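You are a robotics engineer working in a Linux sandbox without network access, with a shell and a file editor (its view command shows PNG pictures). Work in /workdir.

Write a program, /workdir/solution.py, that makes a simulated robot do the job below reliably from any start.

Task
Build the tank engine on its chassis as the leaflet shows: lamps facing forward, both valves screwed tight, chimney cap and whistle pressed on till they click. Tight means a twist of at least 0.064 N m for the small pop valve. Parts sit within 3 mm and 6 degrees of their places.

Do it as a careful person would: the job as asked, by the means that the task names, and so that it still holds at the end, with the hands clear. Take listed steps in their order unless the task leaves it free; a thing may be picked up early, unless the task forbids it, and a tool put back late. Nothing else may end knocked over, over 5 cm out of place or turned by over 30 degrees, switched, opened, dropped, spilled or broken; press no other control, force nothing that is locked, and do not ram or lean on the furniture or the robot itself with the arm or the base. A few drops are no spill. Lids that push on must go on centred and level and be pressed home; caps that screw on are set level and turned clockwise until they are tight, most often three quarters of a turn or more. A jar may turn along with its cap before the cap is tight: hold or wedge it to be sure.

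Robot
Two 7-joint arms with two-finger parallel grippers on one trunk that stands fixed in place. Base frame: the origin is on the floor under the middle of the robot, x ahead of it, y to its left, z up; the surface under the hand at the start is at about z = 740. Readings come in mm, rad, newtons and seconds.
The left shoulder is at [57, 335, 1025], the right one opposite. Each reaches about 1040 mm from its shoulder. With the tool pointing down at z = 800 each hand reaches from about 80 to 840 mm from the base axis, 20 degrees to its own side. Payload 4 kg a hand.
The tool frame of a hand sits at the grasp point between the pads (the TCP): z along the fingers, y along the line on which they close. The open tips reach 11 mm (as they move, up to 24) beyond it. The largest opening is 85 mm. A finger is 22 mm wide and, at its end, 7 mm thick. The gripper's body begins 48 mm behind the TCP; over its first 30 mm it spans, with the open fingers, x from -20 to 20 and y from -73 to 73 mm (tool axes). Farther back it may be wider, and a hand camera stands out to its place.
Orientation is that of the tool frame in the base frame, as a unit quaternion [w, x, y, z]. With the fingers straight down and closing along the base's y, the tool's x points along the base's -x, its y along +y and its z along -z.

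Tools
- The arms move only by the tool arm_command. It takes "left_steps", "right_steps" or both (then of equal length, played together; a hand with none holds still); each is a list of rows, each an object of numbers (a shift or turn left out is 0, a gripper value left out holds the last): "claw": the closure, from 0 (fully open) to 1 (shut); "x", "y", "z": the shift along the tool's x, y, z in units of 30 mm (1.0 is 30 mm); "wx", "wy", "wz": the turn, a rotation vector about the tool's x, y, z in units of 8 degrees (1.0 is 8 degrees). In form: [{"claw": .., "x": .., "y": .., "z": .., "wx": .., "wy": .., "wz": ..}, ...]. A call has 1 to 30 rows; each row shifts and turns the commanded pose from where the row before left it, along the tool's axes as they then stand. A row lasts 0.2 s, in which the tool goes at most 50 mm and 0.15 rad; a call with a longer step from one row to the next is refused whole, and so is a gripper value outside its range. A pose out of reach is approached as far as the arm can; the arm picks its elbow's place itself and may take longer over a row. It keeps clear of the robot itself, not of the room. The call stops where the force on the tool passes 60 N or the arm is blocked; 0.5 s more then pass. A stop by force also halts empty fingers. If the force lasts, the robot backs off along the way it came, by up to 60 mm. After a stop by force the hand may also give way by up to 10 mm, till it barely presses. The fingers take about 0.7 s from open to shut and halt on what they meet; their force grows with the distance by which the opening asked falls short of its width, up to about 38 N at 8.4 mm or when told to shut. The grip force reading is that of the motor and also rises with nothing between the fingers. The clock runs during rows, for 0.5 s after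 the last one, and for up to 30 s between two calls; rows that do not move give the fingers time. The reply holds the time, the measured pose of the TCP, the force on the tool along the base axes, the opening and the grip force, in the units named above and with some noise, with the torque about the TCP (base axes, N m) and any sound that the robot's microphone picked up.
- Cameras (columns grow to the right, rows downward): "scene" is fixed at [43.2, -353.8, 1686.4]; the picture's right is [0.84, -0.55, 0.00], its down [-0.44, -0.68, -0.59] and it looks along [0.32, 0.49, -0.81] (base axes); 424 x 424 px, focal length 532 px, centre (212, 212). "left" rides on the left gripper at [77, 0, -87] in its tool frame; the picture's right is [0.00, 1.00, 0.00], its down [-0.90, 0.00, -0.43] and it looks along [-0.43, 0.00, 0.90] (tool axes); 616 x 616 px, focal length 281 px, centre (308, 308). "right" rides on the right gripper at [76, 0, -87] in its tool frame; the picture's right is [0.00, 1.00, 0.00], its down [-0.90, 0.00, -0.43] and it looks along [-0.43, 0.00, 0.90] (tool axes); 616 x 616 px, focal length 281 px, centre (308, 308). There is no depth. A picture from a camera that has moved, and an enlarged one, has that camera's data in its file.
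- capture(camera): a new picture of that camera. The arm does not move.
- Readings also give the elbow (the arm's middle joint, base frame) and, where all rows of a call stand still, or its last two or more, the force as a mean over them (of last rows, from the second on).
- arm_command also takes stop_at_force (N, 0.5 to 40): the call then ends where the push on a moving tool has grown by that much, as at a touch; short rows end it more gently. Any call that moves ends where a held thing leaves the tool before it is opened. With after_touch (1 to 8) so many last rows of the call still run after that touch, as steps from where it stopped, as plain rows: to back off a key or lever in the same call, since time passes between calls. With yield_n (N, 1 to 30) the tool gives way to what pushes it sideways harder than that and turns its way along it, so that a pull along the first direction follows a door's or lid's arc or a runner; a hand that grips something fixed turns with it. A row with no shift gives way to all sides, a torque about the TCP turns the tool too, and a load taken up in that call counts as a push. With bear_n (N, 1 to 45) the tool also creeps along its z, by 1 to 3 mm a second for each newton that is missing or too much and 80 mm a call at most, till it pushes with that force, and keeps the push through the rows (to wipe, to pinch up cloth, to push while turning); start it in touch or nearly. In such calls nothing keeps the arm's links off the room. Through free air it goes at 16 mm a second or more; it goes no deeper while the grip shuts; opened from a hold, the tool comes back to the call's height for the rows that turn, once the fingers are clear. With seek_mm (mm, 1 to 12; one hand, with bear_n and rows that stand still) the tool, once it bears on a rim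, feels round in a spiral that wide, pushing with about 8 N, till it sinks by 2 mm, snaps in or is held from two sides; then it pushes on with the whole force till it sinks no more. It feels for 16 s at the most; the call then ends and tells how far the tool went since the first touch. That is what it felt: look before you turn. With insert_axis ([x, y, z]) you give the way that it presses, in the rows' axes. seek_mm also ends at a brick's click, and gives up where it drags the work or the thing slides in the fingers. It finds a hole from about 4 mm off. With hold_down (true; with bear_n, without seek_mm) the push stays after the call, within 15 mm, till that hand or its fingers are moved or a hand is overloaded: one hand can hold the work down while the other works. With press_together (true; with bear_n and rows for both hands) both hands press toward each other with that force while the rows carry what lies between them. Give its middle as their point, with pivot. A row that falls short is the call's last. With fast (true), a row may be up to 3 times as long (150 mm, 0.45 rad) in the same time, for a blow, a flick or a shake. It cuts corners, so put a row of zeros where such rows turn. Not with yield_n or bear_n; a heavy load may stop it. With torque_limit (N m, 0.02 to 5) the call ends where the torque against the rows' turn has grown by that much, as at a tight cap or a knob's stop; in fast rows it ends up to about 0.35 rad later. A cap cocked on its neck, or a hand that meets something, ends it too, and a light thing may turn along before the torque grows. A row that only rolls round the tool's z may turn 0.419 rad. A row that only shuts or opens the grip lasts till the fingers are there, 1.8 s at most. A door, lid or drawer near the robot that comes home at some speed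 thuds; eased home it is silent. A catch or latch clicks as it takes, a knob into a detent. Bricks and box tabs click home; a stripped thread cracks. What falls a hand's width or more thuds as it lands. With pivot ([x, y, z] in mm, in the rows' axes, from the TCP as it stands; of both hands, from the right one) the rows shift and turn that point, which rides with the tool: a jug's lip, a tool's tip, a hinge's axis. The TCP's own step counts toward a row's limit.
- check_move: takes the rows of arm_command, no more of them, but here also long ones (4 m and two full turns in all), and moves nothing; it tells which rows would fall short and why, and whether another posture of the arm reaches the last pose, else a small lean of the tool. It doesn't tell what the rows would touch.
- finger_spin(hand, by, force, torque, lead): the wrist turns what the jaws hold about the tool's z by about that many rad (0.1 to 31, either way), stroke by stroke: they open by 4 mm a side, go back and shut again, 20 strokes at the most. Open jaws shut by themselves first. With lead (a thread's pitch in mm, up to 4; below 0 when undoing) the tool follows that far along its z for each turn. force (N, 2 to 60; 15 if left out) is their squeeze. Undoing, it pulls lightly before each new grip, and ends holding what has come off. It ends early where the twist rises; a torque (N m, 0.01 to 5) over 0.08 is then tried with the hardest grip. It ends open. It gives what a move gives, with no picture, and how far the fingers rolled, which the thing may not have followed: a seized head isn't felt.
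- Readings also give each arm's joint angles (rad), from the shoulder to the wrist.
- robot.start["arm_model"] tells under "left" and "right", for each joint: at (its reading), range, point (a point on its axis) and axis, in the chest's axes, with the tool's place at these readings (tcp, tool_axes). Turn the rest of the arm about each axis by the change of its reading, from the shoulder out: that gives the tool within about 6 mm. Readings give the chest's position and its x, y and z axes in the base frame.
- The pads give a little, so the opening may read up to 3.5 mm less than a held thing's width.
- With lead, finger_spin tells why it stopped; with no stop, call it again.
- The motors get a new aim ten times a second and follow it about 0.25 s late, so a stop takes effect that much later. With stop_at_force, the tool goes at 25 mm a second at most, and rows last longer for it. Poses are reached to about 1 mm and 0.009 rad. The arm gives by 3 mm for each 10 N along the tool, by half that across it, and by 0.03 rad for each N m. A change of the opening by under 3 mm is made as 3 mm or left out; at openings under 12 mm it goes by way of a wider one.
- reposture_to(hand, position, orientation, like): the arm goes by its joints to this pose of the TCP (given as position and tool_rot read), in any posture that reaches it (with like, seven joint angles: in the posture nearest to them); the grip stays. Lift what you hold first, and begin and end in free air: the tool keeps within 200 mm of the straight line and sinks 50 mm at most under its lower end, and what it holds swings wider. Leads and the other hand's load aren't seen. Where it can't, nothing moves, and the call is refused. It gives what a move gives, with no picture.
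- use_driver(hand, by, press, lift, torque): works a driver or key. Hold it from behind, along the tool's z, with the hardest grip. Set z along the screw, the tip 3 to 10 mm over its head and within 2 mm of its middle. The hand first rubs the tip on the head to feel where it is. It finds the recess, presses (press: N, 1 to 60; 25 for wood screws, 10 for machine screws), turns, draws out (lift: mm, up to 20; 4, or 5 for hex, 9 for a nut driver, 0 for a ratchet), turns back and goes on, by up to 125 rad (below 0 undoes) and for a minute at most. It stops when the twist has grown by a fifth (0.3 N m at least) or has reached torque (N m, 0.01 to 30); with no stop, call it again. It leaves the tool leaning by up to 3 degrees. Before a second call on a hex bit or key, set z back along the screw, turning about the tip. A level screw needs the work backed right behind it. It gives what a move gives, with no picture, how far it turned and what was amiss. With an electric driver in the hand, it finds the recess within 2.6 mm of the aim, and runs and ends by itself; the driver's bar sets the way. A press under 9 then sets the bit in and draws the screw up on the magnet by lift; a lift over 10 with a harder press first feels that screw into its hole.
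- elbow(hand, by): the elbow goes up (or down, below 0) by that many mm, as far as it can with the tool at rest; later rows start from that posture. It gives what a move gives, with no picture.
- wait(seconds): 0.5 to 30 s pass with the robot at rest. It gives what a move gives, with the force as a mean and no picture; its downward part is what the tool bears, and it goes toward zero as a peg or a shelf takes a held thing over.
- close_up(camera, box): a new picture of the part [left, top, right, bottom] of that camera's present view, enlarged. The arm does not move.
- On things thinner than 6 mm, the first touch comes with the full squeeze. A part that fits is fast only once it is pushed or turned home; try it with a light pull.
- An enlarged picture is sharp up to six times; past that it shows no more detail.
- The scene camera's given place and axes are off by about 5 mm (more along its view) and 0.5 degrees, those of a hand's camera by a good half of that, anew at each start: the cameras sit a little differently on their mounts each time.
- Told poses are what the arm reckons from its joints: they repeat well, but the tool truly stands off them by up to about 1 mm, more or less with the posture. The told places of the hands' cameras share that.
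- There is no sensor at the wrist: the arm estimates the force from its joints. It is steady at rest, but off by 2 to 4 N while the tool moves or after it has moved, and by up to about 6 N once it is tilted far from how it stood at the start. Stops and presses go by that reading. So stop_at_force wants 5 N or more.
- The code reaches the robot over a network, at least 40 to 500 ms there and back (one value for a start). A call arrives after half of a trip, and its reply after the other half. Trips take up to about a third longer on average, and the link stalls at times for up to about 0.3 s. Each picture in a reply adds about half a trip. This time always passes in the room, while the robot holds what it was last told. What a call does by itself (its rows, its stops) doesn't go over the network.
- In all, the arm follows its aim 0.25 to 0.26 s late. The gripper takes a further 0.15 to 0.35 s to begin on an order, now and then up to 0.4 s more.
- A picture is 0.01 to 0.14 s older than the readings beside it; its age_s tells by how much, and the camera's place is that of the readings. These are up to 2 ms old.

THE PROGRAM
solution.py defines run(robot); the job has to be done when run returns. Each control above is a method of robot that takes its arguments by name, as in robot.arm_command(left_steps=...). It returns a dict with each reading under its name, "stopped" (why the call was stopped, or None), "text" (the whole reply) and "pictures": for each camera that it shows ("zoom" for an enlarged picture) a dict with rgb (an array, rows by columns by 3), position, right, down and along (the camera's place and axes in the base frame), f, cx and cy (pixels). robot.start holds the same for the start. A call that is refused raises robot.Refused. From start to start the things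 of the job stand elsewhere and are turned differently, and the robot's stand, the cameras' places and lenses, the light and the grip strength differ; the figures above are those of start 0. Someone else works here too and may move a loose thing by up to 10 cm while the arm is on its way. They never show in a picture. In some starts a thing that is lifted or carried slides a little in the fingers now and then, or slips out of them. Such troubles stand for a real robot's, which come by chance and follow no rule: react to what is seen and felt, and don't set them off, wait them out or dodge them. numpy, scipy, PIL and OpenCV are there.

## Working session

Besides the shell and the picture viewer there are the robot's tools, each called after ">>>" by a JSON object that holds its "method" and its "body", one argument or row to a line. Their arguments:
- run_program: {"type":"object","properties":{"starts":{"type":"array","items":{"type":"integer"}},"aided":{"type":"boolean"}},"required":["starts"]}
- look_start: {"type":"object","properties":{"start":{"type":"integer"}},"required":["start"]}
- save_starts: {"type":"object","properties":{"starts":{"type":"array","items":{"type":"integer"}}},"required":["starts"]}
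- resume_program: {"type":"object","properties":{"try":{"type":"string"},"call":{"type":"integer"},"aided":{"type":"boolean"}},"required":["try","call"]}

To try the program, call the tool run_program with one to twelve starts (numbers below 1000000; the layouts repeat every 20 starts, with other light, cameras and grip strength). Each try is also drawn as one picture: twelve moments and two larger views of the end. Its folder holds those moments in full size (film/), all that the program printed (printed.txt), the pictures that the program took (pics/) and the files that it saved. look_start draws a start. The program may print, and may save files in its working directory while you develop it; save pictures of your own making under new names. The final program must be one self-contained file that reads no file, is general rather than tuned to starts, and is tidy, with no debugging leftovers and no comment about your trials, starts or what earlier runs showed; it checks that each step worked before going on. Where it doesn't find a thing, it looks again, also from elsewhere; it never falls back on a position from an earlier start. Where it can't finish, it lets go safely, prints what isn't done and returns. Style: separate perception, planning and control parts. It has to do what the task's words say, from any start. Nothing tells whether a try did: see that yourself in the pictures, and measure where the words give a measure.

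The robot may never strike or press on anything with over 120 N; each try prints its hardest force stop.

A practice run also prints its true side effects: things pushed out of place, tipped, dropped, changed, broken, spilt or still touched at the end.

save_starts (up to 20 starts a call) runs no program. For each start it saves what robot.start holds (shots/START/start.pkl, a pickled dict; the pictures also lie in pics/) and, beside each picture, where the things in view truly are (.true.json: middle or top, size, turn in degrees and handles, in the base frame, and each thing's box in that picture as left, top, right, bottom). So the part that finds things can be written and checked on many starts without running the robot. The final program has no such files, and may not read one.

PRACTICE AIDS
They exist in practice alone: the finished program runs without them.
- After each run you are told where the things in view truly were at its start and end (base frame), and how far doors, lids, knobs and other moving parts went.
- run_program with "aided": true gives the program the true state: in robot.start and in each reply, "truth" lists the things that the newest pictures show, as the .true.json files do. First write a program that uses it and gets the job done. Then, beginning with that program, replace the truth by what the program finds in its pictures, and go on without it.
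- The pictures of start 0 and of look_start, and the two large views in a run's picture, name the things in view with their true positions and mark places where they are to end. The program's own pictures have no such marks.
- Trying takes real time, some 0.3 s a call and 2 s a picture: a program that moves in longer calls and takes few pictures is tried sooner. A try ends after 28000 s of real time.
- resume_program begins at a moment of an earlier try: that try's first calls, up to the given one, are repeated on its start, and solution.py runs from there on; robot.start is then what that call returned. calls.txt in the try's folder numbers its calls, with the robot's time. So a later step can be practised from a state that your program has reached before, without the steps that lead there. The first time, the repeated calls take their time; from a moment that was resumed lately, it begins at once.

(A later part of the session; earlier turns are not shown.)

```bash
cd /workdir && ls -la . dev src view runs | head -120 && cat src/a_geometry.py src/c1_edges.py
```

```text
.:
total 48
drwxr-xr-x  9 agent agent 4096 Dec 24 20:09 .
drwxr-xr-x 22 root  root  4096 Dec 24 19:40 ..
drwxr-xr-x  2 agent agent 4096 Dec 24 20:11 dev
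drwxr-xr-x  2 agent agent 4096 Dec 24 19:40 pics
drwxr-xr-x 26 agent agent 4096 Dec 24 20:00 runs
drwxr-xr-x 22 agent agent 4096 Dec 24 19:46 shots
-rw-r--r--  1 agent agent 4503 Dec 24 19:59 solution.py
drwxr-xr-x  2 agent agent 4096 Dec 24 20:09 src
drwxr-xr-x  3 agent agent 4096 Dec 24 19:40 start0
drwxr-xr-x  2 agent agent 4096 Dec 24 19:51 view

dev:
total 60
drwxr-xr-x 2 agent agent 4096 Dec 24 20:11 .
drwxr-xr-x 9 agent agent 4096 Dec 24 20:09 ..
-rw-r--r-- 1 agent agent 1541 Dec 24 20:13 cal0.pkl
-rw-r--r-- 1 agent agent 1062 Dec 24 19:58 data.py
-rw-r--r-- 1 agent agent 1041 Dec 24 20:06 grid.py
-rw-r--r-- 1 agent agent 1851 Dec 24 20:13 m1.py
-rw-r--r-- 1 agent agent 3571 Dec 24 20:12 m2.py
-rw-r--r-- 1 agent agent 4149 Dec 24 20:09 meas.py
-rw-r--r-- 1 agent agent 1936 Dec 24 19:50 mini.py
-rw-r--r-- 1 agent agent 6543 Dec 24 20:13 models.py
-rw-r--r-- 1 agent agent  836 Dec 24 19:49 mont.py
-rw-r--r-- 1 agent agent 6273 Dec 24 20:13 par.pkl

runs:
total 104
drwxr-xr-x 26 agent agent 4096 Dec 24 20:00 .
drwxr-xr-x  9 agent agent 4096 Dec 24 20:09 ..
drwxr-xr-x  4 agent agent 4096 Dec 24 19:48 002_start0
drwxr-xr-x  4 agent agent 4096 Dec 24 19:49 003_start0
drwxr-xr-x  4 agent agent 4096 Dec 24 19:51 004_start0
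drwxr-xr-x  4 agent agent 4096 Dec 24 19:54 005_start0
drwxr-xr-x  4 agent agent 4096 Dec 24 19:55 005_start1
drwxr-xr-x  4 agent agent 4096 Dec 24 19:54 005_start2
drwxr-xr-x  4 agent agent 4096 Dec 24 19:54 005_start3
drwxr-xr-x  4 agent agent 4096 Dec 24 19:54 005_start4
drwxr-xr-x  4 agent agent 4096 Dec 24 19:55 005_start5
drwxr-xr-x  4 agent agent 4096 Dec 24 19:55 005_start6
drwxr-xr-x  4 agent agent 4096 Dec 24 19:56 005_start7
drwxr-xr-x  4 agent agent 4096 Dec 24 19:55 005_start8
drwxr-xr-x  4 agent agent 4096 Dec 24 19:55 005_start9
drwxr-xr-x  4 agent agent 4096 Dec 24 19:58 006_start10
drwxr-xr-x  4 agent agent 4096 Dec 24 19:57 006_start11
drwxr-xr-x  4 agent agent 4096 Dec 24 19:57 006_start12
drwxr-xr-x  4 agent agent 4096 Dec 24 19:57 006_start13
drwxr-xr-x  4 agent agent 4096 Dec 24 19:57 006_start14
drwxr-xr-x  4 agent agent 4096 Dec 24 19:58 006_start15
drwxr-xr-x  4 agent agent 4096 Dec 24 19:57 006_start16
drwxr-xr-x  4 agent agent 4096 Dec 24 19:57 006_start17
drwxr-xr-x  4 agent agent 4096 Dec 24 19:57 006_start18
drwxr-xr-x  4 agent agent 4096 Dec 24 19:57 006_start19
drwxr-xr-x  4 agent agent 4096 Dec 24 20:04 007_start0

src:
total 24
drwxr-xr-x 2 agent agent 4096 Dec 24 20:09 .
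drwxr-xr-x 9 agent agent 4096 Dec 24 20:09 ..
-rw-r--r-- 1 agent agent 8084 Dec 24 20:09 a_geometry.py
-rw-r--r-- 1 agent agent 6600 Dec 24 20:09 c1_edges.py

view:
total 21944
drwxr-xr-x 2 agent agent    4096 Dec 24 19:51 .
drwxr-xr-x 9 agent agent    4096 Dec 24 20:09 ..
-rw-r--r-- 1 agent agent 1784823 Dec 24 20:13 a.png
-rw-r--r-- 1 agent agent 4176423 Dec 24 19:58 b.png
-rw-r--r-- 1 agent agent  762646 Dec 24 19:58 c.png
-rw-r--r-- 1 agent agent 2512099 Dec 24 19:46 m_left_0.png
-rw-r--r-- 1 agent agent 2492614 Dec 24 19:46 m_left_1.png
-rw-r--r-- 1 agent agent 2436454 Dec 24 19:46 m_right_0.png
-rw-r--r-- 1 agent agent 2456089 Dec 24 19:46 m_right_1.png
-rw-r--r-- 1 agent agent 2924944 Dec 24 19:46 m_scene_0.png
-rw-r--r-- 1 agent agent 2863650 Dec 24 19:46 m_scene_1.png
-rw-r--r-- 1 agent agent   28770 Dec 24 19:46 truth.txt
"""Builds the tank engine on its chassis, in the order of the leaflet.

Lengths are in mm and angles in degrees unless noted. A pose is a 4 x 4 matrix.
The file has five parts: geometry, the kit, perception, planning, and control with the job itself.
"""
import itertools
import math
from collections import namedtuple
from dataclasses import dataclass, field
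from functools import lru_cache

import cv2
import numpy as np
from scipy.spatial.transform import Rotation

# ======================================================================================
# Geometry
# ======================================================================================

X, Y, Z = np.eye(3)


def unit(v):
    v = np.asarray(v, float)
    return v / np.maximum(np.linalg.norm(v, axis=-1, keepdims=True), 1e-12)


def pose(rotation=None, position=(0, 0, 0)):
    T = np.eye(4)
    if rotation is not None:
        T[:3, :3] = rotation
    T[:3, 3] = position
    return T


def shift(x=0.0, y=0.0, z=0.0):
    return pose(position=(x, y, z))


def turn(axis, degrees):
    return pose(Rotation.from_rotvec(unit(axis) * math.radians(degrees)).as_matrix())


def inverse(T):
    return pose(T[:3, :3].T, -T[:3, :3].T @ T[:3, 3])


def apply(T, points):
    return np.asarray(points, float) @ T[:3, :3].T + T[:3, 3]


def rotation_vector(R):
    return Rotation.from_matrix(R).as_rotvec()


def angle_between(a, b):
    return math.degrees(math.acos(float(np.clip(unit(a) @ unit(b), -1, 1))))


def yaw_of(T):
    return math.degrees(math.atan2(T[1, 0] - T[0, 1], T[0, 0] + T[1, 1]))


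def swing(a, b):
    """The shortest turn that takes direction a to direction b."""
    axis = np.cross(unit(a), unit(b))
    if np.linalg.norm(axis) < 1e-9:
        axis = np.cross(a, X if abs(unit(a)[0]) < 0.9 else Y)
    return turn(axis, angle_between(a, b))


def nudged(T, step):
    """T shifted by step[:3] and turned about its own origin by step[3:] (rad), in the outer axes."""
    return pose(Rotation.from_rotvec(step[3:]).as_matrix() @ T[:3, :3], T[:3, 3] + step[:3])


def difference(T, T0):
    """The step for which nudged(T0, step) is T."""
    return np.concatenate([T[:3, 3] - T0[:3, 3], rotation_vector(T[:3, :3] @ T0[:3, :3].T)])


Loft = namedtuple('Loft', 'rings colours')


def loft(rings, colour, closed=True):
    """A skin over rings of points, each anticlockwise about the way from the first to the last."""
    rings = [np.asarray(ring, float) for ring in rings]
    colours = list(colour) if isinstance(colour, (list, tuple)) else [colour] * (len(rings) - 1)
    if closed:
        rings = [rings[0] * 0 + rings[0].mean(0)] + rings + [rings[-1] * 0 + rings[-1].mean(0)]
        colours = colours[:1] + colours + colours[-1:]
    return Loft(np.array(rings), colours)


def moved(T, skin):
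    return Loft(apply(T, skin.rings), skin.colours)


def lathe(profile, colour, sides=24):
    """A turned shape about z; the profile lists (radius, height) from the foot outward and up."""
    a = np.arange(sides) * 2 * np.pi / sides
    rings = [np.stack([r * np.cos(a), r * np.sin(a), 0 * a + z], 1) for r, z in profile]
    return loft(rings, colour, closed=False)


def rod(radius, z0, z1, colour, sides=24):
    return lathe([(0, z0), (radius, z0), (radius, z1), (0, z1)], colour, sides)


def rectangle(half_x, half_y, z, radius=0.0):
    ring = []
    for quarter, (sx, sy) in enumerate([(1, 1), (-1, 1), (-1, -1), (1, -1)]):
        for a in np.radians(90 * quarter + np.array([0, 45, 90] if radius else [0])):
            ring.append([sx * (half_x - radius) + radius * np.cos(a), sy * (half_y - radius) + radius * np.sin(a), z])
    return np.array(ring)


def block(half_x, half_y, z0, z1, colour, x=0.0, y=0.0, radius=0.0):
    """A box; with a radius its upper and upright edges are rounded."""
    rings = [rectangle(half_x, half_y, z0, radius), rectangle(half_x, half_y, z1 - radius, radius)]
    if radius:
        for inset, drop in [(0.293 * radius, 0.293 * radius), (0.99 * radius, 0)]:
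            rings.append(rectangle(half_x - inset, half_y - inset, z1 - drop, radius - inset))
    return moved(shift(x, y), loft(rings, colour))


class Mesh:
    """Faces and edges of a set of lofts."""

    def __init__(self, *skins):
        quads, colours, ends, sides, count = [], [], [], [], 0
        for rings, band_colours in skins:
            bands, n = len(rings) - 1, rings.shape[1]
            following = np.roll(rings, -1, 1)
            quads.append(np.stack([rings[:-1], following[:-1], following[1:], rings[1:]], 2).reshape(-1, 4, 3))
            colours.append(np.repeat(band_colours, n))
            face = count + np.arange(bands * n).reshape(bands, n)
            ends.append(np.stack([rings[1:-1], following[1:-1]], 2).reshape(-1, 2, 3))
            sides.append(np.stack([face[:-1], face[1:]], 2).reshape(-1, 2))
            ends.append(np.stack([rings[:-1], rings[1:]], 2).reshape(-1, 2, 3))
            sides.append(np.stack([np.roll(face, 1, 1), face], 2).reshape(-1, 2))
            count += bands * n
        self.quads, self.colours = np.concatenate(quads), np.concatenate(colours)
        self.ends, self.sides = np.concatenate(ends), np.concatenate(sides)
        cross = np.cross(self.quads[:, 2] - self.quads[:, 0], self.quads[:, 3] - self.quads[:, 1])
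        self.normals, self.areas = unit(cross), np.linalg.norm(cross, axis=1) / 2
        self.offsets = (self.normals * self.quads[:, 0]).sum(1)
        first, second = self.sides.T
        self.sharp = ((self.normals[first] * self.normals[second]).sum(1) < math.cos(math.radians(33))) \
            | (self.colours[first] != self.colours[second])
        self.corners = np.unique(self.quads.reshape(-1, 3).round(3), axis=0)
        self.low, self.high = self.corners.min(0), self.corners.max(0)
        self.middle = (self.low + self.high) / 2
        self.radius = float(np.linalg.norm(self.corners - self.middle, axis=1).max())

    def facing(self, eye):
        return self.normals @ eye > self.offsets

    def cast(self, eye, rays):
        """For rays from the eye, in the mesh's frame: how many ray lengths to the first face, and which it is."""
        reach, face = np.full(len(rays), np.inf), np.full(len(rays), -1)
        to_middle = self.middle - eye
        near = np.flatnonzero(np.linalg.norm(np.cross(unit(rays), to_middle), axis=1) <= self.radius)
        front = np.flatnonzero(self.facing(eye))
        if len(near) and len(front):
            corners = self.quads[front] - eye
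            walls = np.cross(corners, np.roll(corners, -1, 1)).astype(np.float32)
            directions = rays[near].astype(np.float32)
            inside = np.ones((len(near), len(front)), bool)
            for k in range(4):
                inside &= directions @ walls[:, k].T <= 0
            i, j = np.nonzero(inside)
            i, j = near[i], front[j]
            t = (self.offsets[j] - self.normals[j] @ eye) / np.minimum((self.normals[j] * rays[i]).sum(1), -1e-12)
            order = np.argsort(-t)
            reach[i[order]], face[i[order]] = t[order], j[order]
        return reach, face

    @lru_cache(maxsize=None)
    def surface(self, spacing):
        """Points spread over the faces, about so far apart, with the face that each lies on."""
        points, faces = [], []
        for index, (a, b, c, d) in enumerate(self.quads):
            across = max(np.linalg.norm(b - a), np.linalg.norm(c - d))
            along = max(np.linalg.norm(d - a), np.linalg.norm(c - b))
            u, v = np.meshgrid(*[np.linspace(0.02, 0.98, int(length / spacing * 1.5) + 2) for length in (across, along)])
            u, v = u.reshape(-1, 1), v.reshape(-1, 1)
            points.append((a * (1 - u) + b * u) * (1 - v) + (d * (1 - u) + c * u) * v)
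            faces.append(np.full(len(u), index))
        points, faces = np.concatenate(points), np.concatenate(faces)
        outermost = np.argsort(-np.linalg.norm(points - self.middle, axis=1))
        keep = outermost[np.unique(np.floor(points[outermost] / spacing), axis=0, return_index=True)[1]]
        return points[keep], faces[keep]


# ======================================================================================
# Perception
# ======================================================================================

class View:
    """A picture with its camera. `mount` is the measured correction to the camera's told place."""

    def __init__(self, picture, mount=None, blockers=()):
        self.rgb = np.ascontiguousarray(picture['rgb'][..., :3])
        self.f, self.centre = float(picture['f']), np.array([picture['cx'], picture['cy']], float)
        axes = np.array([picture['right'], picture['down'], picture['along']], float).T
        self.told = pose(Rotation.from_matrix(axes).as_matrix(), picture['position'])
        self.blockers = list(blockers)
        self.size = np.array(self.rgb.shape[1::-1])
        self.cache = {}
        self.set_mount(np.eye(4) if mount is None else mount)

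    def set_mount(self, mount):
        self.pose = self.told @ mount
        self.eye, self.axes = self.pose[:3, 3], self.pose[:3, :3]

    def project(self, points):
        """Pixels and depths of points."""
        local = (np.asarray(points, float) - self.eye) @ self.axes
        depth = np.maximum(local[..., 2], 1.0)
        return self.centre + self.f * local[..., :2] / depth[..., None], depth

    def rays(self, pixels):
        flat = (np.asarray(pixels, float) - self.centre) / self.f
        return np.concatenate([flat, np.ones(flat.shape[:-1] + (1,))], -1) @ self.axes.T

    def on_level(self, pixels, z):
        rays = self.rays(pixels)
        return self.eye + rays * ((z - self.eye[2]) / np.minimum(rays[..., 2], -1e-3))[..., None]

    def within(self, pixels, margin=2):
        return ((pixels > margin) & (pixels < self.size - margin)).all(-1)

    def cast(self, mesh, T, rays):
        return mesh.cast(apply(inverse(T), self.eye), rays @ T[:3, :3])

    def hidden(self, points, others, slack=1.0):
        """Which points lie behind the fingers or behind one of the other (mesh, pose) pairs."""
        rays = points - self.eye
        limit = 1 - slack / np.linalg.norm(rays, axis=1)
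        hidden = np.zeros(len(points), bool)
        for mesh, T in itertools.chain(self.blockers, others):
            hidden |= self.cast(mesh, T, rays)[0] < limit
        return hidden

    def smoothed(self, sigma):
        key = round(2 * math.log2(sigma))
        if key not in self.cache:
            self.cache[key] = cv2.GaussianBlur(np.log(self.rgb.astype(np.float32) + 25), (0, 0), 2 ** (key / 2))
        return self.cache[key]


def sample(image, pixels):
    """Image values at an (n, m, 2) array of pixel positions."""
    grid = (pixels - 0.5).astype(np.float32)
    return cv2.remap(image, grid[..., 0], grid[..., 1], cv2.INTER_LINEAR, borderMode=cv2.BORDER_REPLICATE)


Edges = namedtuple('Edges', 'view points pixels normals scale outline edge along offsets strengths')


def expected_edges(view, mesh, T, others=(), count=260):
    """Points on the edges of a mesh that the view should show, with their image normals."""
    eye = apply(inverse(T), view.eye)
    first, second = mesh.facing(eye)[mesh.sides].T
    shown = np.flatnonzero((first != second) | (first & second & mesh.sharp))
    ends, depths = view.project(apply(T, mesh.ends[shown]))
    lengths = np.linalg.norm(ends[:, 1] - ends[:, 0], axis=1) * (depths.min(1) > 20)
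    total = np.concatenate([[0], np.cumsum(np.minimum(lengths, 2000))])
    marks = np.arange(0.5, min(count * 8, total[-1] / 2)) * max(total[-1] / (count * 8), 2)
    index = np.minimum(np.searchsorted(total, marks) - 1, len(shown) - 1)
    along = (marks - total[index]) / np.maximum(total[index + 1] - total[index], 1e-9)
    edge = shown[index]
    points = mesh.ends[edge, 0] + along[:, None] * (mesh.ends[edge, 1] - mesh.ends[edge, 0])
    pixels, depths = view.project(apply(T, points))
    keep = np.flatnonzero(view.within(pixels, 4))
    keep = keep[::max(1, round(len(keep) / (2 * count)))]
    if len(keep):
        keep = keep[~view.hidden(apply(T, points[keep]), [(mesh, T)], 0.4)]
    if len(keep):
        keep = keep[~view.hidden(apply(T, points[keep]), others, 2.0)]
    tangents = unit(ends[index[keep], 1] - ends[index[keep], 0])
    normals = np.stack([tangents[:, 1], -tangents[:, 0]], 1)
    outline = (first != second)[edge[keep]]
    return Edges(view, points[keep], pixels[keep], normals, view.f / depths[keep], outline, edge[keep], along[keep],
                 None, None)


def measured_edges(edges, reach):
    """Looks to both sides of each expected point, `reach` mm far, for the three best changes of colour."""
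    step = max(reach * float(np.median(edges.scale)) / 12, 0.6)
    ticks = np.arange(-14, 15) * step
    line = edges.pixels[:, None] + ticks[None, :, None] * edges.normals[:, None]
    tangents = edges.normals[:, None, ::-1] * [-1, 1]
    image = edges.view.smoothed(max(0.7, 0.7 * step))
    profile = sum(sample(image, line + tangents * k * max(step, 1.5)) for k in (-1, 0, 1)) / 3
    change = profile[:, 2:] - profile[:, :-2]
    grey = change.mean(2, keepdims=True)
    slope = np.linalg.norm(grey + 2 * (change - grey), axis=2)
    before, here, after = slope[:, :-2], slope[:, 1:-1], slope[:, 2:]
    peaks = np.where((here > before) & (here >= after), here, 0)
    offsets = ticks[2:-2] + step * 0.5 * (before - after) / np.minimum(before - 2 * here + after, -1e-6)
    best = np.argsort(-peaks, 1)[:, :3]
    peaks, offsets = np.take_along_axis(peaks, best, 1), np.take_along_axis(offsets, best, 1)
    strengths = peaks ** 2 / (peaks ** 2 + 0.08 ** 2) * np.sqrt(peaks / np.maximum(peaks[:, :1], 1e-6))
    return edges._replace(offsets=np.where(peaks > 0, offsets, 1e3), strengths=strengths)


def edge_errors(edges, T, spread):
    """How far each point is from the edge that it is taken to belong to (mm), with weight and gradient."""
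    view, points = edges.view, apply(T, edges.points)
    pixels, depths = view.project(points)
    gone = ((pixels - edges.pixels) * edges.normals).sum(1)
    errors = (edges.offsets - gone[:, None]) / edges.scale[:, None]
    spread = np.maximum(spread, 0.7 / edges.scale)[:, None]
    odds = edges.strengths * np.exp(-0.5 * np.minimum((errors / spread) ** 2, 50))
    shares = odds / (odds.sum(1, keepdims=True) + 0.2)
    weights = shares.sum(1)
    lean = ((pixels - view.centre) * edges.normals).sum(1) / view.f
    gradient = np.column_stack([edges.normals, -lean]) @ view.axes.T * (view.f / depths / edges.scale)[:, None]
    support = odds.max(1)
    return (shares * errors).sum(1) / np.maximum(weights, 1e-9), weights, gradient, points, support
```

```bash
cd /workdir && cat dev/mini.py dev/models.py dev/data.py dev/mont.py
```

```text
import numpy as np, math, pickle
from scipy.spatial.transform import Rotation as Rot
from PIL import Image

def quat_R(q):
    return Rot.from_quat([q[1],q[2],q[3],q[0]]).as_matrix()
def Rz(a): return Rot.from_euler('z',a,degrees=True).as_matrix()
def Ry(a): return Rot.from_euler('y',a,degrees=True).as_matrix()
def Rx(a): return Rot.from_euler('x',a,degrees=True).as_matrix()
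DOWN=np.diag([-1.,1,-1])
class Bot:
    def __init__(s,robot):
        s.r=robot; s.last=robot.start
    def pose(s,h):
        return np.array(s.last[h+'_position'],float), quat_R(s.last[h+'_tool_rot'])
    def rows(s,p0,R0,p1,R1,step=45,ang=0.14,claw=None):
        rv=Rot.from_matrix(R0.T@R1).as_rotvec()
        n=max(1,int(math.ceil(max(np.linalg.norm(p1-p0)/step,np.linalg.norm(rv)/ang))))
        out=[];R=R0
        for i in range(n):
            d=R.T@((p1-p0)/n)/30; w=np.degrees(rv/n)/8
            row=dict(x=d[0],y=d[1],z=d[2],wx=w[0],wy=w[1],wz=w[2])
            if claw is not None: row['claw']=claw
            out.append({k:float(v) for k,v in row.items()}); R=R@Rot.from_rotvec(rv/n).as_matrix()
        return out
    def go(s,h,p,R,step=45,claw=None,**kw):
        p0,R0=s.pose(h)
        rows=s.rows(p0,R0,np.array(p,float),R,step,claw=claw)
        while rows:
            s.last=s.r.arm_command(**{h+'_steps':rows[:30]},**kw); rows=rows[30:]
            if s.last['stopped']: print('stopped',s.last['stopped']); break
        return s.last
def proj(p,X):
    d=np.asarray(X,float)-p['position']; z=d@p['along']
    return p['cx']+p['f']*(d@p['right'])/z, p['cy']+p['f']*(d@p['down'])/z, z
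def zoom(robot,cam,p,X,rad):
    u,v,z=proj(p,X); h=max(51.5,rad*p['f']/z); N=p['rgb'].shape[0]
    h=min(h,N/2)
    u=min(max(u,h),N-h); v=min(max(v,h),N-h)
    return robot.close_up(camera=cam,box=[int(u-h),int(v-h),int(u-h)+int(2*h),int(v-h)+int(2*h)])['pictures']['zoom']
def cap(robot,cam): return robot.capture(camera=cam)['pictures'][cam]
# parametrised models for measuring
WOOD, TABLE, GREEN, BLACK, BRASS, COPPER, WHITE, RED, GREY, RACK, BROWN = range(11)
class P(dict):
    __getattr__=dict.__getitem__
ALONG_X=turn(Y,90)
def pad(x,y,hx,hy,z0,z1,c,cz):
    return moved(shift(x,y),loft([rectangle(hx+c,hy+c,z0),rectangle(hx+c,hy+c,z1-cz),rectangle(hx,hy,z1)],WHITE))
def m_chassis(p):
    s=[block(p.fx,p.fy,p.fz-3,p.fz,BLACK,x=p.fc), block(p.px,p.py,0,p.pz,BROWN,x=p.pc,radius=2)]
    for x,y,hx,hy in [(p.bx,0,p.bhx,p.bhy),(p.cx,0,p.chx,p.chy),(p.tx,p.ty,p.thx,p.thy),(p.tx,-p.ty,p.thx,p.thy),(p.ox,0,p.ohx,p.ohy),(p.sx,0,p.shx,p.shy),(p.kx,0,p.khx,p.khy),(p.ax,p.ay,p.ahx,p.ahy),(p.ax,-p.ay,p.ahx,p.ahy),(p.lx,p.ly,p.lh,p.lh),(p.lx,-p.ly,p.lh,p.lh)]:
        s.append(pad(x,y,hx,hy,p.fz,p.top,p.c,p.cz))
    return Mesh(*s)
MOD={}
MOD['chassis']=(m_chassis,P(fx=172,fy=56,fz=74,fc=1,px=186.5,py=62,pz=10,pc=0,top=80,c=2,cz=2,bx=-145,bhx=17,bhy=49,cx=-92.5,chx=23,chy=49,tx=1,ty=42,thx=57,thy=8,ox=-41,ohx=15,ohy=21,sx=86,shx=4,shy=11,kx=128.5,khx=17,khy=17,ax=118.5,ay=46,ahx=7,ahy=4,lx=165,ly=43,lh=1.7),'fc top')
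def m_tank(p):
    return Mesh(block(p.hx,p.hy,0,p.h,GREEN,radius=p.r),moved(shift(p.bx),lathe([(p.br,p.h),(p.br,p.top-p.c),(p.tr,p.top),(0,p.top)],BRASS)))
MOD['tank']=(m_tank,P(hx=62,hy=13,h=40,r=1.2,bx=44,br=5.5,tr=4.3,top=47,c=1.5),'r')
def m_lid(p):
    return Mesh(lathe([(0,0),(p.r,0),(p.r,p.z1),(p.r2,p.z2),(p.r3,p.z3),(0,p.h)],BRASS))
MOD['lid']=(m_lid,P(r=9,z1=9,r2=7,z2=11,r3=3.5,z3=11.8,h=12),'h r3')
def m_dome(p):
    a=np.radians([18,36,54,72,90])
    return Mesh(lathe([(0,0),(p.r0,0),(p.r0,p.z0),(p.r,p.z1),(p.r,p.z2)]+[(p.r*np.cos(t),p.z2+(p.h-p.z2)*np.sin(t)) for t in a],BRASS))
MOD['dome']=(m_dome,P(r0=14.5,z0=1,r=12.3,z1=5,z2=18,h=29),'z0')
def m_sandbox(p):
    return Mesh(block(p.hx,p.hy,0,p.h,GREEN,radius=p.r),lathe([(p.kr,p.h),(p.kr,p.top-.5),(p.kr-.5,p.top),(0,p.top)],BRASS))
MOD['sandbox']=(m_sandbox,P(hx=12,hy=9,h=20,r=1.2,kr=5,top=23),'')
def m_lamp(p):
    return Mesh(block(p.hx,p.hy,0,p.h,WHITE,radius=p.r),lathe([(p.kr*.6,p.h),(p.kr*.6,p.kz-.5),(p.kr,p.kz),(p.kr*.55,p.top-.4),(0,p.top)],BLACK,12),
      moved(shift(0,0,p.lz)@ALONG_X,lathe([(p.lr,p.hx),(p.lr,p.lx),(p.gr,p.lx),(p.gr*.6,p.lx+p.gx*.7),(0,p.lx+p.gx)],[BRASS,BRASS,RED,RED])))
MOD['lamp']=(m_lamp,P(hx=7,hy=7,h=19,r=1.,kr=4.5,kz=21.5,top=23,lz=11,lr=5.5,lx=9,gr=4.5,gx=1.2),'top r')
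def m_chimney(p):
    return Mesh(lathe([(0,0),(p.r0,0),(p.r0,p.z0),(p.r,p.z1),(p.r,p.z2),(p.rs,p.z2),(p.rs,p.z3),(p.rt,p.h),(p.ri,p.h),(p.ri,p.h-12),(0,p.h-12)],BLACK))
MOD['chimney']=(m_chimney,P(r0=13,z0=1,r=10,z1=5,z2=30,rs=7,z3=34.5,rt=6,h=36,ri=5),'')
def m_cap(p):
    return Mesh(lathe([(p.ri,0),(p.r0,0),(p.r0,p.z0),(p.r1,p.z1),(p.r2,p.z2),(p.r2,p.h),(p.ri,p.h),(p.ri,0)],COPPER))
MOD['cap']=(m_cap,P(ri=7.1,r0=9.7,z0=5,r1=12.4,z1=8.4,r2=10,z2=10.5,h=12.3),'')
def m_valve(p):
    return Mesh(lathe([(0,0),(p.rs-p.c,0),(p.rs,p.c),(p.rs,p.z0)],BRASS),rod(p.rh,p.z0,p.z1,BRASS,6),lathe([(p.r1,p.z1),(p.r2,p.z2),(p.r3,p.z3),(p.rp,p.z3),(p.rp,p.h),(0,p.h)],BRASS))
MOD['valve']=(m_valve,P(rs=3.6,c=.6,z0=8,rh=8,z1=20,r1=5.2,r2=4.5,z2=23,r3=5.4,z3=29,rp=1.1,h=32.5),'rp')
def m_whistle(p):
    return Mesh(lathe([(0,0),(p.r,0),(p.r,p.z0),(p.rg,p.z0),(p.rg,p.z1),(p.r1,p.z1),(p.r1,p.z2),(p.r3,p.z3),(p.rp,p.z3),(p.rp,p.h),(0,p.h)],BRASS))
MOD['whistle']=(m_whistle,P(r=6.5,z0=7,rg=4,z1=9.5,r1=6.5,z2=20.7,r3=3.5,z3=23.3,rp=1.5,h=26),'rp')
def m_smokebox(p):
    return Mesh(block(p.sx,p.sy,0,p.az-15,BLACK),moved(shift(0,0,p.az)@ALONG_X,lathe([(0,-p.hx),(p.r,-p.hx),(p.r,p.hx),(p.dr,p.hx),(p.dr*.6,p.hx+p.dx*.64),(0,p.hx+p.dx)],[BLACK,BLACK,BLACK,WHITE,WHITE],32)),
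     moved(shift(0,0,p.az)@ALONG_X,rod(p.nr,p.hx,p.nx,WHITE,12)),
     moved(shift(p.px),lathe([(p.fr,p.az+20),(p.fr,p.fz),(p.pr,p.fz),(p.pr,p.h-p.c),(p.tr,p.h),(0,p.h)],[BLACK,BLACK,WHITE,WHITE,WHITE])))
MOD['smokebox']=(m_smokebox,P(sx=22,sy=22,az=50,hx=23.5,r=29,dr=24,dx=4,nr=1.8,nx=33,px=0,fr=13,fz=79,pr=5.5,h=86,c=1.5,tr=4.2),'')
def m_boiler(p):
    prof=[(0,-p.hx)];col=[]
    for i,b in enumerate([p.b0,p.b1,p.b2,p.b3,p.b4]):
        prof+=[(p.r,-p.hx)] if i==0 else []
        col+=[GREEN] if i==0 else []
        prof+=[(p.rb,b-p.bw),(p.rb,b+p.bw)]; col+=[GREEN,BRASS]
    prof+=[(p.r,p.hx),(0,p.hx)]; col+=[GREEN,GREEN]
    s=[moved(shift(0,0,p.az)@ALONG_X,lathe(prof,col,32)),block(p.fhx,p.fhy,0,p.az-3,GREEN,x=p.fx),block(p.shx,p.shy,0,p.az-15,BLACK,x=p.sx)]
    for x in (p.v0,p.v1):
        s.append(moved(shift(x),lathe([(p.vr,p.az+20),(p.vr,p.vz),(p.vi,p.vz),(p.vh,p.vz-p.vc),(p.vh,p.vz-7),(0,p.vz-7)],COPPER)))
    s.append(moved(shift(p.dx),lathe([(p.sr,p.az+15),(p.sr,p.sz),(p.dr,p.sz),(p.dr,p.h-p.dc),(p.dt,p.h),(0,p.h)],[GREEN,GREEN,COPPER,COPPER,COPPER])))
    return Mesh(*s)
MOD['boiler']=(m_boiler,P(hx=81.5,r=27,rb=27.3,az=50,bw=1.5,b0=-79,b1=-42,b2=1,b3=45,b4=79,fhx=20,fhy=26,fx=-61,shx=9,shy=16,sx=66,v0=-60,v1=-22,vr=7.5,vz=85,vi=5.2,vh=4.2,vc=1,dx=23,sr=15,sz=77.5,dr=9,h=92,dc=2.5,dt=7),'')
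def m_bunker(p):
    R=lambda d,z: rectangle(p.hx-d,p.hy-d,z)
    return Mesh(loft([R(0,0),R(0,p.h),R(p.w,p.h),R(p.w,p.fl)],GREEN))
MOD['bunker']=(m_bunker,P(hx=22,hy=54,h=50,w=2.5,fl=43),'')
def m_cab(p):
    R=lambda d,z: rectangle(p.hx-d,p.hy-d,z)
    s=[loft([R(0,0),R(0,p.h),R(p.w,p.h),R(p.w,p.fl)],GREEN)]
    for a in (0,180):
        for y in (-p.py,p.py):
            s.append(moved(turn(Z,a)@shift(0,y,p.pz)@ALONG_X,lathe([(p.ro,p.hx),(p.ro,p.hx+p.pt),(p.ri,p.hx+p.pt),(p.ri,p.hx)],BRASS)))
    return Mesh(*s)
MOD['cab']=(m_cab,P(hx=28,hy=54,h=88,w=3,fl=10,py=36,pz=68,ro=10.5,ri=8,pt=1),'fl')
def m_coal(p):
    return Mesh(block(p.hx,p.hy,0,p.h,BLACK),block(p.rx,p.ry,p.h,p.top,BLACK,radius=2.5))
MOD['coal']=(m_coal,P(hx=18.5,hy=50.5,h=4,rx=10,ry=36,top=19),'top')
def m_roof(p):
    ys=np.linspace(-p.hy,p.hy,9)
    top=lambda y: p.e+(p.c-p.e)*(1-(y/p.hy)**2)
    rings=[[(p.hx,y,p.u),(-p.hx,y,p.u),(-p.hx,y,top(y)),(p.hx,y,top(y))] for y in ys]
    return Mesh(loft(rings,GREY),block(p.px,p.py,0,p.u,GREY),block(p.vx,p.vy,p.c-2,p.h,GREY,x=p.v,radius=p.r),
       moved(shift(p.w),lathe([(p.fr,p.c-1),(p.fr,p.fz),(p.pr,p.fz),(p.pr,p.pz-.8),(p.pr-.6,p.pz),(0,p.pz)],BRASS)))
MOD['roof']=(m_roof,P(hx=30,hy=57,u=5,e=7,c=15,px=24,py=50,vx=11,vy=11,h=29,v=-12,r=1.5,w=18,fr=6.5,fz=15.5,pr=2,pz=25),'u px py')
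def m_rack(p):
    s=[block(p.hx,p.hy,0,p.h,RACK,radius=.8)]
    for x in(-p.d,p.d): s.append(moved(shift(x),lathe([(p.r+.01,p.h+.02),(p.r,p.h+.02)][::1]+[(0,p.h+.02)],[RACK,BROWN])))
    return Mesh(*s)
MOD['rack']=(m_rack,P(hx=40,hy=12,h=12,d=21,r=4.5),'')
import json, glob, numpy as np
from PIL import Image
def load(path):
    path=path.replace('.png','').replace('.json','')
    d=json.load(open(path+'.json'))
    p={k:(np.array(v,float) if isinstance(v,list) else v) for k,v in d.items()}
    p['rgb']=np.array(Image.open(path+'.png').convert('RGB')); p['path']=path
    return p
def rundir(i): return f'runs/005_start{i}' if i<10 else f'runs/006_start{i}'
def pics(d): return [load(f) for f in sorted(glob.glob(d+'/pics/*.png'))]
def truth(i):
    d={}
    for c in ['scene','left','right']:
        for t in json.load(open(f'shots/{i}/pics/000_{c}.true.json'))['things']:
            d[(t['name'],tuple(t['centre']))]=t
    return list(d.values())
def ortho(p,x0,x1,y0,y1,z,s):
    import cv2
    xs=np.arange(x1,x0,-s); ys=np.arange(y1,y0,-s)
    X,Y=np.meshgrid(xs,ys,indexing='ij'); D=np.stack([X,Y,np.full_like(X,z)],-1)-p['position']
    w=D@p['along']; u=p['cx']+p['f']*(D@p['right'])/w-.5; v=p['cy']+p['f']*(D@p['down'])/w-.5
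    return cv2.remap(p['rgb'],u.astype('f4'),v.astype('f4'),cv2.INTER_LINEAR)
import sys, numpy as np
from PIL import Image, ImageDraw
def mont(files,out,cols=3,size=None,rot=False,label=True):
    ims=[]
    for f in files:
        im=Image.open(f).convert('RGB') if isinstance(f,str) else Image.fromarray(f)
        if rot: im=im.rotate(180)
        if size: im=im.resize((size,size),Image.LANCZOS)
        if label and isinstance(f,str): ImageDraw.Draw(im).text((3,3),f.split('/')[-1][:-4],fill=(255,0,255))
        ims.append(im)
    w=max(i.size[0] for i in ims);h=max(i.size[1] for i in ims)
    rows=(len(ims)+cols-1)//cols
    M=Image.new('RGB',(w*cols,h*rows))
    for i,im in enumerate(ims): M.paste(im,((i%cols)*w,(i//cols)*h))
    M.save(out)
if __name__=='__main__':
    out,cols,size,rot=sys.argv[1],int(sys.argv[2]),int(sys.argv[3]),int(sys.argv[4])
    mont(sys.argv[5:],out,cols,size or None,rot)
```

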